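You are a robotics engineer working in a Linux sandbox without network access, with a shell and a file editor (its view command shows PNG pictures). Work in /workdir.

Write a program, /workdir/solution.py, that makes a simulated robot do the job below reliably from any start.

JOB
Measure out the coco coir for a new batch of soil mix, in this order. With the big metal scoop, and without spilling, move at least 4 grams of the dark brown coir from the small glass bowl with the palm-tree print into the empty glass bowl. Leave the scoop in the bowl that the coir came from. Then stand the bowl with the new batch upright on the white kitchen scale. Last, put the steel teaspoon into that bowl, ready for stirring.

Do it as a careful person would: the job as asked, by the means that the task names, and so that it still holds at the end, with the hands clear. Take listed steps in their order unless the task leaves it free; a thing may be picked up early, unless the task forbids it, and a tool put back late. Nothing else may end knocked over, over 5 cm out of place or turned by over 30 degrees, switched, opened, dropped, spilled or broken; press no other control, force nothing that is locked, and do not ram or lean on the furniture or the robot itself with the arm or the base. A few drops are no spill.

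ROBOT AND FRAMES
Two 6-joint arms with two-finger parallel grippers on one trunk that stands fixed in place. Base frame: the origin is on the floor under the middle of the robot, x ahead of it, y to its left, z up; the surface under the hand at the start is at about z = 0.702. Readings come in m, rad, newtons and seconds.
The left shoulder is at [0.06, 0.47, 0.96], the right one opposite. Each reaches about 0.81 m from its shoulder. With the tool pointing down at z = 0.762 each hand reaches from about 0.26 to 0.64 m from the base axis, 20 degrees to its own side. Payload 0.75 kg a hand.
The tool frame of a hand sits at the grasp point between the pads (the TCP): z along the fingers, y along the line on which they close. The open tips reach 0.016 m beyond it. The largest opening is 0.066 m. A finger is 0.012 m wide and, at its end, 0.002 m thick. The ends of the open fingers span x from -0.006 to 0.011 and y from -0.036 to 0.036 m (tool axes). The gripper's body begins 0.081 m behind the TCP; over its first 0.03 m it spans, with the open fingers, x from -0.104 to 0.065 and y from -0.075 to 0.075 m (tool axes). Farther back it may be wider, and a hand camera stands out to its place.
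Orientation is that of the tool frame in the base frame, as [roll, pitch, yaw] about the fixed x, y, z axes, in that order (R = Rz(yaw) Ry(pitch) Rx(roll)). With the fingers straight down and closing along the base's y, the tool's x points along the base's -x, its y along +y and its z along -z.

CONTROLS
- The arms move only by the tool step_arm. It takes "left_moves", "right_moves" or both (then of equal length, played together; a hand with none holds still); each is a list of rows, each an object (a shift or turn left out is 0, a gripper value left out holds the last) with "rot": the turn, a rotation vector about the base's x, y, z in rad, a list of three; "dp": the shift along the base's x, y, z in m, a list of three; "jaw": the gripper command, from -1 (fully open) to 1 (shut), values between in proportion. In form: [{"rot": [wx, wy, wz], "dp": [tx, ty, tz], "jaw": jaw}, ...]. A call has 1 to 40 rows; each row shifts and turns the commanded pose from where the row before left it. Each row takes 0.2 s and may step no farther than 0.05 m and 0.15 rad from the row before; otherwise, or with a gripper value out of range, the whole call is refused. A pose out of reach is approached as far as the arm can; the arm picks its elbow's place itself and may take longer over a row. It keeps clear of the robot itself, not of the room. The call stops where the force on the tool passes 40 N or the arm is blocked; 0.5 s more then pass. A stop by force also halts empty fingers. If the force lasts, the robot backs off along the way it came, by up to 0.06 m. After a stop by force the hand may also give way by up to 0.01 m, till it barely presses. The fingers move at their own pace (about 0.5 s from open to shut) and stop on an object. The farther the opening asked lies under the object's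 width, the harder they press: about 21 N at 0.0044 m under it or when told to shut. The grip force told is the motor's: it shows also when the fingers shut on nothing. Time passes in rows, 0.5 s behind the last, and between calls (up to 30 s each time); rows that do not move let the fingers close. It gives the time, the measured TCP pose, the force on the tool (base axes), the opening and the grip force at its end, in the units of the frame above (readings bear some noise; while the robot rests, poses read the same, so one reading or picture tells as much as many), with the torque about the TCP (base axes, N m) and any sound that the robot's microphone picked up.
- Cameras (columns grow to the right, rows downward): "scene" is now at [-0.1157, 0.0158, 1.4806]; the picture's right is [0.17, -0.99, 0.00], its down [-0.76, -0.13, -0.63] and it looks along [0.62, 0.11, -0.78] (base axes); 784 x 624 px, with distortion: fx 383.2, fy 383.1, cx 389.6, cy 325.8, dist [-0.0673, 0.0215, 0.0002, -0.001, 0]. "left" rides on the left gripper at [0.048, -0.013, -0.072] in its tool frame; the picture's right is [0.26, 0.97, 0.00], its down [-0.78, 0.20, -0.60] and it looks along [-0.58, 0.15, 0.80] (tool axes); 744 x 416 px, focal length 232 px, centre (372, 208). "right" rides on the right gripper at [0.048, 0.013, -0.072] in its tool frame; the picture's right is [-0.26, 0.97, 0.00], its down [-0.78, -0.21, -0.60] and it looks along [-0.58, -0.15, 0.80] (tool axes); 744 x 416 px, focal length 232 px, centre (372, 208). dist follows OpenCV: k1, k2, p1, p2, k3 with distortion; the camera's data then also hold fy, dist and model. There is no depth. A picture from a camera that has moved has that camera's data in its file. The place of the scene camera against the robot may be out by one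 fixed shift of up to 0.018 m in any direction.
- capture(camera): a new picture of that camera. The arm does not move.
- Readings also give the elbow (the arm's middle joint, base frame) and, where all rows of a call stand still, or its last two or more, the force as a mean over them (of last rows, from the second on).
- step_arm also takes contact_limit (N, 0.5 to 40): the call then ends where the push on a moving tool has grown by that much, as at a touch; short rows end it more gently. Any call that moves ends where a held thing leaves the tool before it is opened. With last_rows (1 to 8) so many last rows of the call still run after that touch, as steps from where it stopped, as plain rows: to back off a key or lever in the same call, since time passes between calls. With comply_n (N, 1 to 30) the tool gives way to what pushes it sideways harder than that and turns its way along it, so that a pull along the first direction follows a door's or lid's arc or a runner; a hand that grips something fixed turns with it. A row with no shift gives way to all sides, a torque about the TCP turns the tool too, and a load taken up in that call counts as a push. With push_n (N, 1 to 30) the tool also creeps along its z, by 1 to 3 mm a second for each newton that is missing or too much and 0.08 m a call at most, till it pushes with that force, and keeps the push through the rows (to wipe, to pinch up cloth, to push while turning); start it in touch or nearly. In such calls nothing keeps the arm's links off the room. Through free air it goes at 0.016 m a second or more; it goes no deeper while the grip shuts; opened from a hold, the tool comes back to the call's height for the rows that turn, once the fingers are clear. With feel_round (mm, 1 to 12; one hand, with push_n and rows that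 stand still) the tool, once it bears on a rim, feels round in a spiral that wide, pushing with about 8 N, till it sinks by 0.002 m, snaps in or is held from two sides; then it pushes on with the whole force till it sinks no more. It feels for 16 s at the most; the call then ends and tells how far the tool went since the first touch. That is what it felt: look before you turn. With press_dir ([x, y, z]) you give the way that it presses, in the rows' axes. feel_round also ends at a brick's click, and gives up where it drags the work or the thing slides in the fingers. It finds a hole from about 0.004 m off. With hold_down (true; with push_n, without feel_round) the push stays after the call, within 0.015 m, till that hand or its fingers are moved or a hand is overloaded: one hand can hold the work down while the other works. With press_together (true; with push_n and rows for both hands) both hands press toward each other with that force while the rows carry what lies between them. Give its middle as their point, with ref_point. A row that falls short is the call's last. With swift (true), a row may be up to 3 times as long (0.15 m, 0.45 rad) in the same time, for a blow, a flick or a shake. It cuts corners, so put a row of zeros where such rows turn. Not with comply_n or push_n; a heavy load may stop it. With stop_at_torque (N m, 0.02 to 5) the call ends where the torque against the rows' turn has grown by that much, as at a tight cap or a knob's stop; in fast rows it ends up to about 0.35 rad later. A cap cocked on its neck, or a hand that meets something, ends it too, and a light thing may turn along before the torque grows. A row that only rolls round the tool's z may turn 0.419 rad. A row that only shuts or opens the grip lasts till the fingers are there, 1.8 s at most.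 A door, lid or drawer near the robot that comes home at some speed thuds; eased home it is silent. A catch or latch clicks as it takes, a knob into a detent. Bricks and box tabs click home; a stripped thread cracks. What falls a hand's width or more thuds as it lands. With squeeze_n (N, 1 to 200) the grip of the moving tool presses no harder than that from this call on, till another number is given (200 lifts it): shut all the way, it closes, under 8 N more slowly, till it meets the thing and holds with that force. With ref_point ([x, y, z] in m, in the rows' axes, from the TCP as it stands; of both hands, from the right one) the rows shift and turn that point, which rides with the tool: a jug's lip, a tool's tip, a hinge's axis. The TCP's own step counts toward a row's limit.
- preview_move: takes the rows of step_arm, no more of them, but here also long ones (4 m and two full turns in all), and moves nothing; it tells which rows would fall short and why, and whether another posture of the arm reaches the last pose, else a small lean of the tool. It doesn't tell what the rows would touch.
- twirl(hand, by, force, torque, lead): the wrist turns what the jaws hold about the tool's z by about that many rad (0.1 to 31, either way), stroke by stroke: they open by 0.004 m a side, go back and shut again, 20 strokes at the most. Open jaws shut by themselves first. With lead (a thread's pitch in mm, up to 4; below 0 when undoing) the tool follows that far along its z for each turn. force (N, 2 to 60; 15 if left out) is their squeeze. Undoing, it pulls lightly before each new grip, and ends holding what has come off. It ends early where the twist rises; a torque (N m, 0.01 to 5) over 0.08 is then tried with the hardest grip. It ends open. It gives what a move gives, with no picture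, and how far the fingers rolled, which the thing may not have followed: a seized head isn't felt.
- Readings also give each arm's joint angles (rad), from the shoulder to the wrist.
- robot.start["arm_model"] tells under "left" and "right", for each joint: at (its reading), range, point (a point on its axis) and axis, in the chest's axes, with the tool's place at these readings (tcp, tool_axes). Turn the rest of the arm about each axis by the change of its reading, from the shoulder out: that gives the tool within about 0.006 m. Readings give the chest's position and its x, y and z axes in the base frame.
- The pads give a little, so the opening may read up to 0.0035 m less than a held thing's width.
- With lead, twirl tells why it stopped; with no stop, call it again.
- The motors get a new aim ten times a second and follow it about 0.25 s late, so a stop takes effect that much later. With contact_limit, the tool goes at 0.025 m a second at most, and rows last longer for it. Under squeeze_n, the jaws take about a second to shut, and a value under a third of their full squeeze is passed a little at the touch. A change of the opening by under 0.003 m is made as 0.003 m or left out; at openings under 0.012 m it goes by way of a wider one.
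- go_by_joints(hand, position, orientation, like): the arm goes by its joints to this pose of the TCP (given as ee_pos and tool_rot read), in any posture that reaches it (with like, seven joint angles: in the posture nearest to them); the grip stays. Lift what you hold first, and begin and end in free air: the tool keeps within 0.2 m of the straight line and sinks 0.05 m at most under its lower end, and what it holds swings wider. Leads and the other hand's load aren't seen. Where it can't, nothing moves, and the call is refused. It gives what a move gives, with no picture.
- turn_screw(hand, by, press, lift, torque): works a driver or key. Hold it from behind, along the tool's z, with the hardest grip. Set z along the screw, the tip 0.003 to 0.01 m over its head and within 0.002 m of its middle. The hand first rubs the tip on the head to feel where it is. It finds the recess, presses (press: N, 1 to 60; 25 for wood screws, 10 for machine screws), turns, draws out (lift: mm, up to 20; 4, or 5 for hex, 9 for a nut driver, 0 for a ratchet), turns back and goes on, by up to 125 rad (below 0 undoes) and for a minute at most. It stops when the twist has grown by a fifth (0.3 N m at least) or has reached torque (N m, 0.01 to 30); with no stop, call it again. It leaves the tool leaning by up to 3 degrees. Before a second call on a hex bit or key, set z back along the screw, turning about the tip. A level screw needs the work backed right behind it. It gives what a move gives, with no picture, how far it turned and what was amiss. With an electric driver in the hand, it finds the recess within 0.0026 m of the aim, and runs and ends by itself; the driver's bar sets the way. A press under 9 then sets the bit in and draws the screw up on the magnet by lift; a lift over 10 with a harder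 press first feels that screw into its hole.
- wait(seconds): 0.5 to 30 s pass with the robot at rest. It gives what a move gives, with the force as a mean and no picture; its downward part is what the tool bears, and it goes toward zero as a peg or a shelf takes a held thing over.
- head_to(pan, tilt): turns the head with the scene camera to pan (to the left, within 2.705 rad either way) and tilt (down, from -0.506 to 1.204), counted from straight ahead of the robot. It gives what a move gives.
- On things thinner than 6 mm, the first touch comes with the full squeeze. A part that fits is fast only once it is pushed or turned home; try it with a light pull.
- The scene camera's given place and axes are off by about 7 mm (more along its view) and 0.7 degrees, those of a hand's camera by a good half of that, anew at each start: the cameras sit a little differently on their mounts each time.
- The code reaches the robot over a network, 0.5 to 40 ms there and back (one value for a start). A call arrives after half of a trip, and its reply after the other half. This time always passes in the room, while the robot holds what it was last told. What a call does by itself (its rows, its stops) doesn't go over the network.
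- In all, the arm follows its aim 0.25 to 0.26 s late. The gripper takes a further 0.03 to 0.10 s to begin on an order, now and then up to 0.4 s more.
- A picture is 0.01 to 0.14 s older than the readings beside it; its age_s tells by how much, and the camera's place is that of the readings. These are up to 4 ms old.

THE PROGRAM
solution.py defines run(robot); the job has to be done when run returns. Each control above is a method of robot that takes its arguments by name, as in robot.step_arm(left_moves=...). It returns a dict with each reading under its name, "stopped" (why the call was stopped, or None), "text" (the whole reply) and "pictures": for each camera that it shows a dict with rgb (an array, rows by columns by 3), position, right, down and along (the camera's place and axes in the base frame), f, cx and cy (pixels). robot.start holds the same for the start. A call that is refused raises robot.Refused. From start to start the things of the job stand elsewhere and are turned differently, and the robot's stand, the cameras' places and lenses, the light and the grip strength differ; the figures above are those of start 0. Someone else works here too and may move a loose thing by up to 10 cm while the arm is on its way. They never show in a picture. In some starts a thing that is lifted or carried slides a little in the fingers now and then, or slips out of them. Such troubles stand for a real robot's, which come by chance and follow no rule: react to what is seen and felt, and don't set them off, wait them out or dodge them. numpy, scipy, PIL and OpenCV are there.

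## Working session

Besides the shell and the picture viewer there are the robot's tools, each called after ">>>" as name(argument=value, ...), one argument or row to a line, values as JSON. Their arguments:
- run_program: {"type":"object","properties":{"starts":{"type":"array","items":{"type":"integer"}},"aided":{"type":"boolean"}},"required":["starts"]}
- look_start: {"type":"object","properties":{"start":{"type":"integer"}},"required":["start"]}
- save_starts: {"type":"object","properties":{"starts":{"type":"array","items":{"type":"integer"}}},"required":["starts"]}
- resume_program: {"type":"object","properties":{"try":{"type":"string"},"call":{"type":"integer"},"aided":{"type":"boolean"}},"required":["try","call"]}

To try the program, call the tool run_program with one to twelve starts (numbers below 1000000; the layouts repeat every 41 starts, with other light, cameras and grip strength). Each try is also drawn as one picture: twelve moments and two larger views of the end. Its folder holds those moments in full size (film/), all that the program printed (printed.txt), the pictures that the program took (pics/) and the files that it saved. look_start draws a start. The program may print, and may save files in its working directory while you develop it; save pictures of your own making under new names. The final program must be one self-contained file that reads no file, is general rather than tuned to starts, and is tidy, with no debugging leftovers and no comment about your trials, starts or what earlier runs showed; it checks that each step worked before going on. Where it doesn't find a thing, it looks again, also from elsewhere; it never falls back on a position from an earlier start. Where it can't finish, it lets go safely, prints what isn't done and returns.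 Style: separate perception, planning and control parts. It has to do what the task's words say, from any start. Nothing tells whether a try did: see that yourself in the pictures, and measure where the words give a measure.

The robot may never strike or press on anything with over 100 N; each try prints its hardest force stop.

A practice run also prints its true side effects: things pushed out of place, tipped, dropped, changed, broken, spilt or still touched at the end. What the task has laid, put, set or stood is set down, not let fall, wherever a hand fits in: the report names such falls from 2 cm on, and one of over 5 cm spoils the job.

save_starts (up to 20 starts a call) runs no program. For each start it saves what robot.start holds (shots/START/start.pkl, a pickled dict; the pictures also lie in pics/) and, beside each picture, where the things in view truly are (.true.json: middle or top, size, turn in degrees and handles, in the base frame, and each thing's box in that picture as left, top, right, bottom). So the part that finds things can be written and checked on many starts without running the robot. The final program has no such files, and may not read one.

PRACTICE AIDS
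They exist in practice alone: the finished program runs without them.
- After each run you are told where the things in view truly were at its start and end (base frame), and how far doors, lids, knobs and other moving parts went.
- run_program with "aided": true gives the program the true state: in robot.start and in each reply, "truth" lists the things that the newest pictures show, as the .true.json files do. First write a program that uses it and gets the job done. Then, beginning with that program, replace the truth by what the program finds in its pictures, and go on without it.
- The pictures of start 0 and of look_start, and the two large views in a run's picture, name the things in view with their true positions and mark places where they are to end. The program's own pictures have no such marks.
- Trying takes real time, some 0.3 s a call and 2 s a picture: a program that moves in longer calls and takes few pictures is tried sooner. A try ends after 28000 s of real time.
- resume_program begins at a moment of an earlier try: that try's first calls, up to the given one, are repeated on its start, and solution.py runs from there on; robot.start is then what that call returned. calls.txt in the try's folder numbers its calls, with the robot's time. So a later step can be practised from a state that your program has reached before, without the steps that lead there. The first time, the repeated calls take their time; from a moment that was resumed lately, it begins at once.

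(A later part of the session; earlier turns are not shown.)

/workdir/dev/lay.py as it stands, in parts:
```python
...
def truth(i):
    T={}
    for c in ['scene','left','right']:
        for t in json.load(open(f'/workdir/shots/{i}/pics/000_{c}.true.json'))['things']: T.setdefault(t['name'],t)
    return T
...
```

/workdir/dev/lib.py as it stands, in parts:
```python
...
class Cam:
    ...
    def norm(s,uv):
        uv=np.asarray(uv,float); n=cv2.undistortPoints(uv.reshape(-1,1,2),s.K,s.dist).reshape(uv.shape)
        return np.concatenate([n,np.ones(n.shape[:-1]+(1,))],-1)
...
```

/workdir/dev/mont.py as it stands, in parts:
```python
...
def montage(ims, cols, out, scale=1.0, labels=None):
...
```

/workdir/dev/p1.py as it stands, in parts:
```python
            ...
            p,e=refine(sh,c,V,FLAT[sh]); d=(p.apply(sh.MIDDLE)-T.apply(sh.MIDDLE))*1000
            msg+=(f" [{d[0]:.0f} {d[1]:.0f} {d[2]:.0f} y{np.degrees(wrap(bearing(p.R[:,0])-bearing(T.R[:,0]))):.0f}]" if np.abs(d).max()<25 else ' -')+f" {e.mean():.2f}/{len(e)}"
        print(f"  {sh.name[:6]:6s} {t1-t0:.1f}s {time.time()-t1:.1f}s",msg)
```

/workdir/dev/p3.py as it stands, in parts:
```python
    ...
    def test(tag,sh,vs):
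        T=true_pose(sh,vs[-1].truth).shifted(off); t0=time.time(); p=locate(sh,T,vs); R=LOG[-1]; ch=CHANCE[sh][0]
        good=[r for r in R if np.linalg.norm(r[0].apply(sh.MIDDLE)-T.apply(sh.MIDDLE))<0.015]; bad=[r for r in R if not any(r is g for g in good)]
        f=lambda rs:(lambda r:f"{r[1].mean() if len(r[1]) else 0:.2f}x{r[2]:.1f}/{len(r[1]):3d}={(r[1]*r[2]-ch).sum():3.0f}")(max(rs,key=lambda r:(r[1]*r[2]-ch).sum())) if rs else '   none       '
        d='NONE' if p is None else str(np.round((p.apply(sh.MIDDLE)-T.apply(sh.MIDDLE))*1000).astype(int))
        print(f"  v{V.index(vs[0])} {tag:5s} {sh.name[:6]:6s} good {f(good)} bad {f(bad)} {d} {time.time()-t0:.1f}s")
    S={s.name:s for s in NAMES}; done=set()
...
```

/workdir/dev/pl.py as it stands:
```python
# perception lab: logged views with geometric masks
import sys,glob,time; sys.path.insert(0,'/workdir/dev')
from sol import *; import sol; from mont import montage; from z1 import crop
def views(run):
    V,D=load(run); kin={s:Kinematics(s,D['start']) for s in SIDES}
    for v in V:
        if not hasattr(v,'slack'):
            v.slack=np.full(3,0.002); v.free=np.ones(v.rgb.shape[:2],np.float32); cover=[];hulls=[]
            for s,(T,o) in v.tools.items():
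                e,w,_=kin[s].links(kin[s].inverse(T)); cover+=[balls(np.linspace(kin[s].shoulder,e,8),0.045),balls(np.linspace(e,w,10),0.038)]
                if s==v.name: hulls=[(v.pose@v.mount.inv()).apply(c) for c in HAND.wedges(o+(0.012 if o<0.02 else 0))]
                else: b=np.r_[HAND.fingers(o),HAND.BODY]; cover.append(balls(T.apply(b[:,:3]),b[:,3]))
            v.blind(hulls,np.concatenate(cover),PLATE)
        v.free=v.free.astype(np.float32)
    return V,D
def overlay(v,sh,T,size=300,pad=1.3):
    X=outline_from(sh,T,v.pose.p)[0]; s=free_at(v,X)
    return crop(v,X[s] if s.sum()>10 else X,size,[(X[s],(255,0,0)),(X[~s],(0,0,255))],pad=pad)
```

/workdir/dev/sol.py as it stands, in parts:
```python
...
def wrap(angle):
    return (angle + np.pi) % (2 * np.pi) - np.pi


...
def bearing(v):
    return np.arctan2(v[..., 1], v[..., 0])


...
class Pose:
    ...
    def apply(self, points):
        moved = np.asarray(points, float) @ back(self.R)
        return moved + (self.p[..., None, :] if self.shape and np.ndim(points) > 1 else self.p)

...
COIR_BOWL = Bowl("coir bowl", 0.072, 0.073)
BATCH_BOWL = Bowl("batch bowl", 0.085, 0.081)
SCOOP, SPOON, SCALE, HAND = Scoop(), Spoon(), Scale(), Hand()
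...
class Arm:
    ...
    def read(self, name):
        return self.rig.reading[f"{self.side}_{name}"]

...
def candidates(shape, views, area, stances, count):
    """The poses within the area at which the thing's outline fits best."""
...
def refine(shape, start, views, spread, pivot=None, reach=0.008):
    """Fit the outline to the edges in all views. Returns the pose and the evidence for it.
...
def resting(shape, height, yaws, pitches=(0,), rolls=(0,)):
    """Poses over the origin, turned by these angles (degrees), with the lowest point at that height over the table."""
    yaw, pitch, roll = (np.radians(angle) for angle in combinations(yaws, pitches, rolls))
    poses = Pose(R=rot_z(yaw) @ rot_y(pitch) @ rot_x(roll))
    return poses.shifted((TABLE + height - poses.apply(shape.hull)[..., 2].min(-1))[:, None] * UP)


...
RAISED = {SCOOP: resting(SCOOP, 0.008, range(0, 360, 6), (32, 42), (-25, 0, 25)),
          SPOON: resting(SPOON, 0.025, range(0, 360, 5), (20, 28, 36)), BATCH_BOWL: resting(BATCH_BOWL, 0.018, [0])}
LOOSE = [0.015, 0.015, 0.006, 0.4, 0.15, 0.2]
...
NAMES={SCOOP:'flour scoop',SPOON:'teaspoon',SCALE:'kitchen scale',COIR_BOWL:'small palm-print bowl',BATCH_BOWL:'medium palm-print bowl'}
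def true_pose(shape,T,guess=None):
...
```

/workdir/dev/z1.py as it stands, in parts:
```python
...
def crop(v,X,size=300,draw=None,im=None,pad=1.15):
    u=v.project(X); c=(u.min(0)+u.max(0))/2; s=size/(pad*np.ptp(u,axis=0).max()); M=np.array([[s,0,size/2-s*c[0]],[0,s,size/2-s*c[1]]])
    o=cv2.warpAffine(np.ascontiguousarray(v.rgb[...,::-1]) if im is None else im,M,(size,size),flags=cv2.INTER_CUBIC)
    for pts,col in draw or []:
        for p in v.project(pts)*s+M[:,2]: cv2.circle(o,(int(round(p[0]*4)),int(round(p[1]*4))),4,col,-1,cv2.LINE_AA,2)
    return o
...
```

View /workdir/view/m2.png

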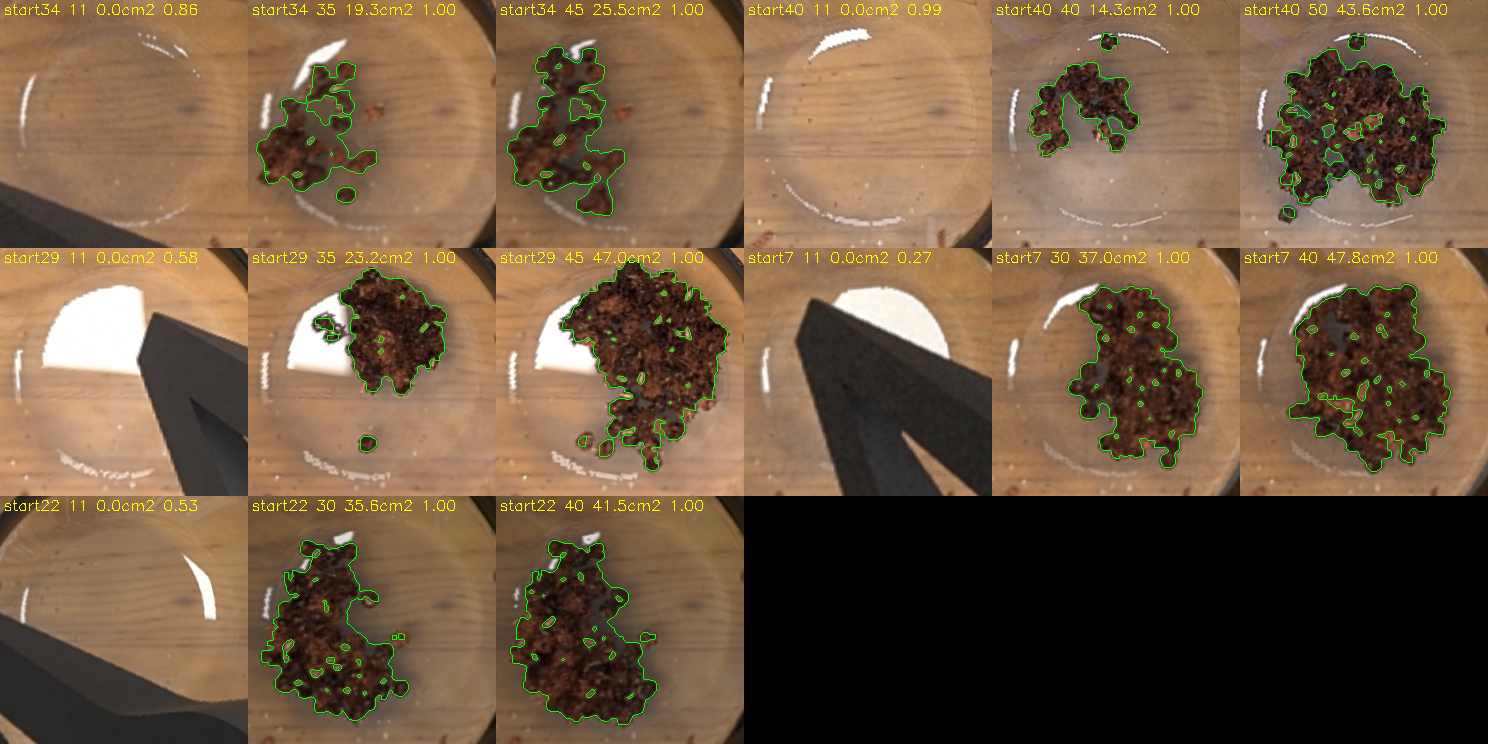

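View /workdir/view/m1.png

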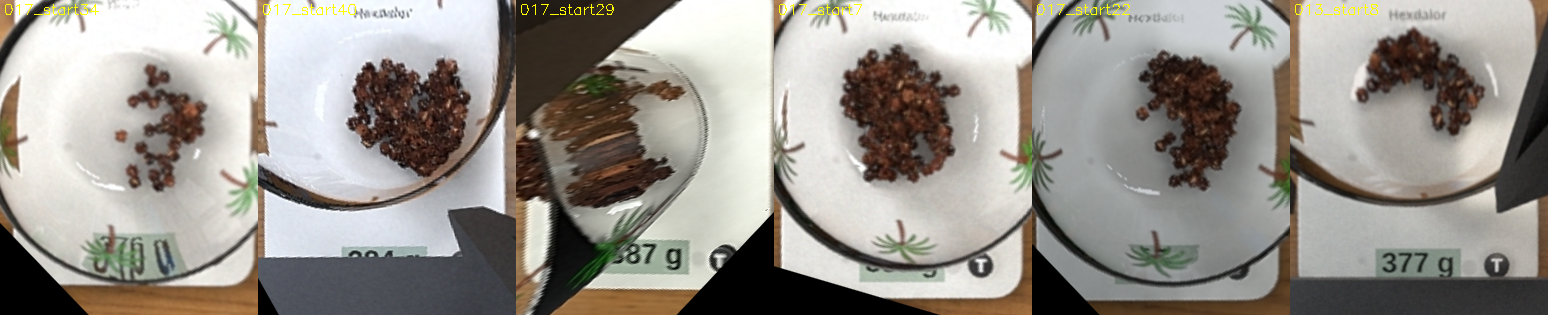

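```bash
cd /workdir; export OMP_NUM_THREADS=1 OPENBLAS_NUM_THREADS=1; cat > dev/p4.py <<'E'
from pl import *
ims=[];lab=[]
for run in sys.argv[1:]:
    V,D=views(run); lines=open(f'/workdir/runs/{run}/out.txt').read().split('\n')
    ks=[int(l.split()[1][1:]) for l in lines if 'check_hold' in l][:2]
    for k in ks:
        for v in V[k:k+3]:
            im=v.rgb[...,::-1].copy(); im[v.free<0.5]//=2
            if v.name=='scene': im=im[120:536,20:764]
            ims.append(im); lab.append(f'{run[4:]} {k} {v.name}')
montage(ims,3,'/workdir/view/m1.png',0.68,lab)
E
python3 dev/p4.py 017_start34 017_start7 017_start22
```

```text
(no output)
```

View /workdir/view/m1.png

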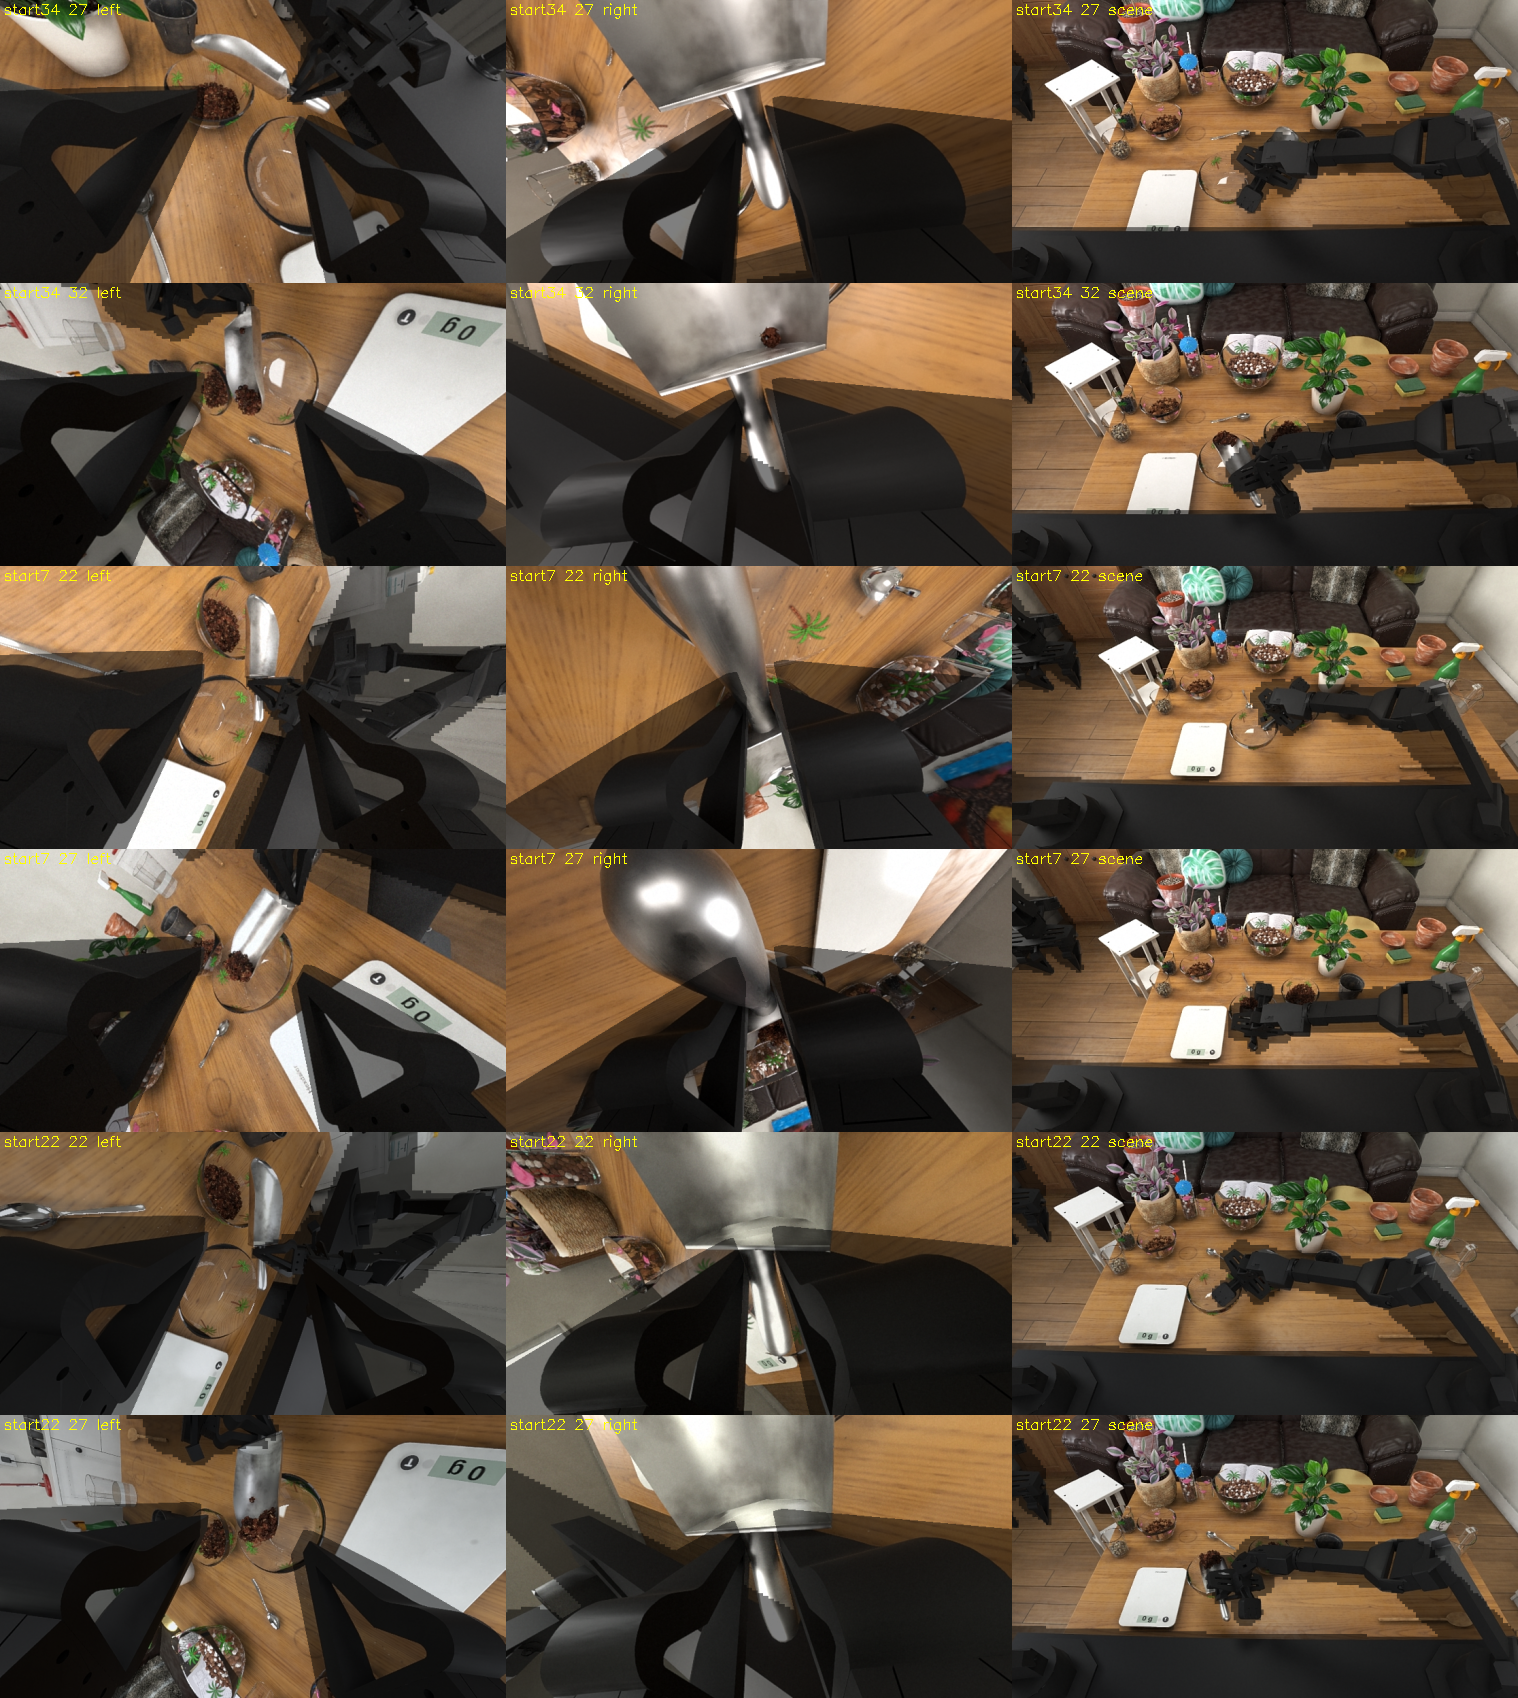

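```bash
cd /workdir; export OMP_NUM_THREADS=1 OPENBLAS_NUM_THREADS=1; cat > dev/p4.py <<'E'
from pl import *
ims=[];lab=[]
for run in sys.argv[1:]:
    V,D=views(run); lines=open(f'/workdir/runs/{run}/out.txt').read().split('\n')
    for what,sh in (('inspect scoop',COIR_BOWL),('inspect teaspoon',BATCH_BOWL)):
        k=[int(l.split()[1][1:]) for l in lines if what in l][-1]
        for v in V[k:k+3]:
            T=true_pose(sh,v.truth); ims.append(crop(v,T.apply(sh.hull),250,pad=1.6)); lab.append(f'{run[4:]} {k} {v.name}')
        print(run,what,k,v.truth[NAMES[SCOOP if sh is COIR_BOWL else SPOON]], v.truth[NAMES[sh]]['centre'])
montage(ims,6,'/workdir/view/m1.png',1,lab)
E
python3 dev/p4.py 017_start34 017_start7 017_start22 017_start40 | cut -c1-420
```

```text
017_start34 inspect scoop 50 {'name': 'flour scoop', 'centre': [0.414, -0.061, 0.787], 'size': [0.219, 0.075, 0.041], 'yaw': 163.0, 'tilt': 38, 'foot_top_z': [0.703, 0.871], 'handles': [[0.36, -0.048, 0.822]]} [0.46, -0.07, 0.738]
017_start34 inspect teaspoon 73 {'name': 'teaspoon', 'centre': [0.299, 0.31, 0.768], 'size': [0.14, 0.029, 0.014], 'yaw': -32.0, 'tilt': 39, 'foot_top_z': [0.718, 0.818], 'handles': [[0.286, 0.318, 0.78]]} [0.325, 0.296, 0.76]
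017_start7 inspect scoop 45 {'name': 'flour scoop', 'centre': [0.467, -0.095, 0.789], 'size': [0.219, 0.075, 0.041], 'yaw': 153.0, 'tilt': 39, 'foot_top_z': [0.7, 0.878], 'handles': [[0.419, -0.074, 0.829]]} [0.51, -0.12, 0.738]
017_start7 inspect teaspoon 73 {'name': 'teaspoon', 'centre': [0.383, 0.252, 0.759], 'size': [0.14, 0.029, 0.014], 'yaw': -69.0, 'tilt': 26, 'foot_top_z': [0.722, 0.796], 'handles': [[0.377, 0.269, 0.767]]} [0.387, 0.241, 0.76]
017_start22 inspect scoop 45 {'name': 'flour scoop', 'centre': [0.467, -0.008, 0.787], 'size': [0.219, 0.075, 0.041], 'yaw': 156.0, 'tilt': 37, 'foot_top_z': [0.702, 0.872], 'handles': [[0.416, 0.012, 0.824]]} [0.513, -0.023, 0.738]
017_start22 inspect teaspoon 68 {'name': 'teaspoon', 'centre': [0.371, 0.347, 0.76], 'size': [0.14, 0.029, 0.014], 'yaw': -48.0, 'tilt': 70, 'foot_top_z': [0.715, 0.804], 'handles': [[0.36, 0.36, 0.768]]} [0.381, 0.338, 0.76]
017_start40 inspect scoop 55 {'name': 'flour scoop', 'centre': [0.39, -0.211, 0.787], 'size': [0.219, 0.075, 0.041], 'yaw': -105.0, 'tilt': 34, 'foot_top_z': [0.706, 0.869], 'handles': [[0.378, -0.263, 0.825]]} [0.41, -0.166, 0.738]
017_start40 inspect teaspoon 83 {'name': 'teaspoon', 'centre': [0.275, 0.182, 0.759], 'size': [0.14, 0.029, 0.014], 'yaw': 23.0, 'tilt': 32, 'foot_top_z': [0.716, 0.801], 'handles': [[0.259, 0.175, 0.767]]} [0.288, 0.186, 0.76]
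```

View /workdir/view/m1.png

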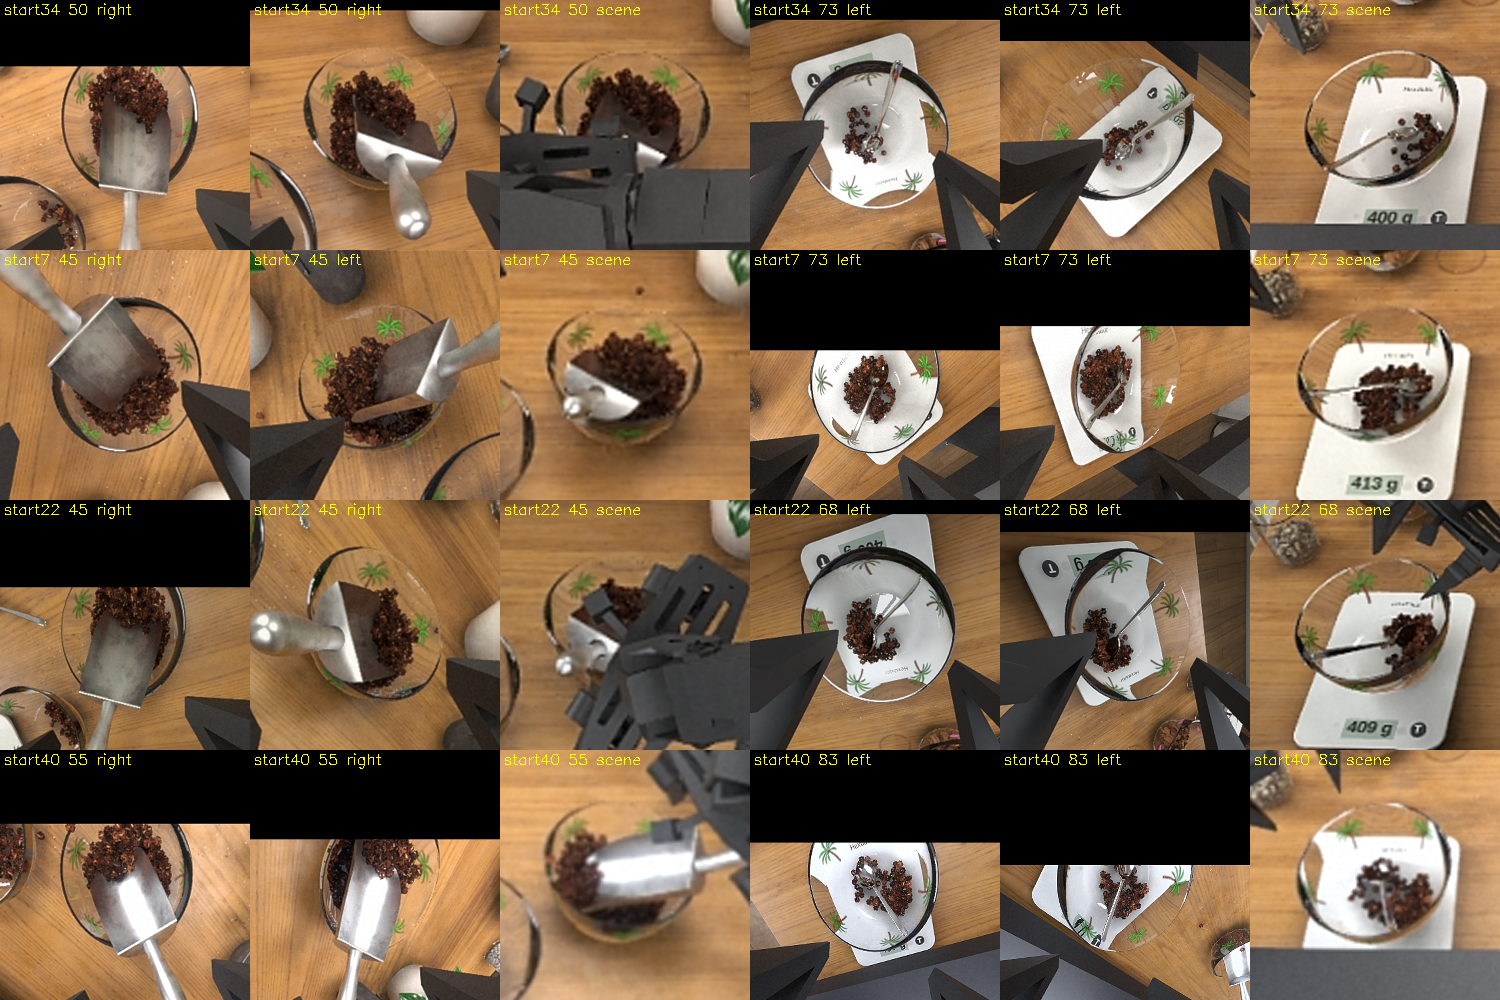

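```bash
cd /workdir; export OMP_NUM_THREADS=1 OPENBLAS_NUM_THREADS=1; cat > dev/p5.py <<'E'
from pl import *
import copy
H=copy.copy(SPOON); H.CUE='dark'; H.EDGES={'dark':1.0,'grey':1.0}; H.edge=SPOON.edge[:,SPOON.edge[0,:,0]<0.02]
ims=[];lab=[]
for run in sys.argv[1:]:
    V,D=views(run); lines=open(f'/workdir/runs/{run}/out.txt').read().split('\n')
    for what,sh,look,st in (('inspect scoop',SCOOP,SCOOP,RAISED[SCOOP]),('inspect teaspoon',SPOON,H,resting(SPOON,0.022,range(0,360,5),(24,32,40)))):
        k=[int(l.split()[1][1:]) for l in lines if what in l][-1]; vs=V[k:k+3]
        T=true_pose(sh,vs[-1].truth); t0=time.time()
        area=np.repeat(T.p[:2],2)+0.05*np.array([-1,1,-1,1])
        R=[refine(look,c,vs,LOOSE) for c in candidates(look,vs,area,st,6)]+[refine(look,T,vs,LOOSE)]
        print(run,what,f'{time.time()-t0:.1f}s',' | '.join(f"{e.mean():.2f}/{len(e)} d{np.linalg.norm(p.apply(sh.MIDDLE)-T.apply(sh.MIDDLE))*1000:.0f} y{np.degrees(wrap(bearing(p.R[:,0])-bearing(T.R[:,0]))):.0f}" for p,e in R))
        p,e=max(R[:-1],key=lambda r:(r[1]-0.15).sum())
        for v in vs: ims.append(overlay(v,look,p,250,1.6))
        if sh is SPOON:
            k=[int(l.split()[1][1:]) for l in lines if 'inspect batch' in l][-1]; vs=V[k:k+3]
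            R=[refine(look,c,vs,LOOSE) for c in candidates(look,vs,area,st,6)]
            print('     without spoon:',' | '.join(f"{e.mean():.2f}/{len(e)}" for p,e in R))
montage(ims,6,'/workdir/view/m1.png',1)
E
python3 dev/p5.py 017_start34 017_start7 017_start22 017_start40 | cut -c1-420
```

```text
017_start34 inspect scoop 0.7s 0.39/283 d6 y-3 | 0.14/288 d21 y-110 | 0.15/235 d29 y-35 | 0.16/223 d32 y50 | 0.14/239 d41 y-58 | 0.17/258 d86 y150 | 0.30/289 d6 y-3
017_start34 inspect teaspoon 0.2s 0.37/162 d52 y-107 | 0.35/162 d46 y-115 | 0.26/162 d45 y-119 | 0.34/157 d51 y115 | 0.27/162 d59 y-54 | 0.28/162 d51 y-62 | 0.46/162 d6 y2
     without spoon: 0.29/116 | 0.41/108 | 0.40/90 | 0.21/108 | 0.49/87 | 0.24/108
017_start7 inspect scoop 0.7s 0.23/382 d21 y-3 | 0.15/376 d24 y-77 | 0.15/357 d18 y58 | 0.16/354 d33 y60 | 0.16/347 d30 y82 | 0.16/347 d80 y72 | 0.32/390 d2 y-3
017_start7 inspect teaspoon 0.2s 0.31/162 d79 y-80 | 0.12/151 d55 y-59 | 0.42/162 d5 y2 | 0.22/162 d48 y-169 | 0.26/162 d72 y40 | 0.28/162 d66 y64 | 0.43/162 d4 y-2
     without spoon: 0.32/162 | 0.11/162 | 0.29/162 | 0.08/162 | 0.26/162 | 0.22/162
017_start22 inspect scoop 0.7s 0.43/265 d4 y-2 | 0.18/302 d46 y-73 | 0.14/289 d34 y-26 | 0.15/217 d38 y64 | 0.18/282 d24 y-98 | 0.20/254 d33 y-14 | 0.43/260 d4 y-2
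017_start22 inspect teaspoon 0.2s 0.43/162 d44 y164 | 0.26/162 d77 y-8 | 0.59/162 d9 y-12 | 0.26/162 d68 y114 | 0.23/137 d47 y-171 | 0.18/162 d54 y-31 | 0.57/162 d9 y-12
     without spoon: 0.16/116 | 0.25/160 | 0.19/162 | 0.27/151 | 0.21/142 | 0.44/162
017_start40 inspect scoop 0.7s 0.45/310 d6 y-3 | 0.19/302 d24 y48 | 0.15/355 d41 y-90 | 0.15/346 d26 y-102 | 0.17/212 d79 y-145 | 0.14/291 d40 y19 | 0.36/316 d6 y-2
017_start40 inspect teaspoon 0.2s 0.51/132 d81 y-171 | 0.45/162 d2 y-1 | 0.12/141 d48 y-140 | 0.32/140 d21 y3 | 0.26/152 d45 y177 | 0.25/126 d70 y-88 | 0.45/162 d2 y-1
     without spoon: 0.37/155 | 0.31/92 | 0.20/111 | 0.12/108 | 0.21/104 | 0.24/117
```

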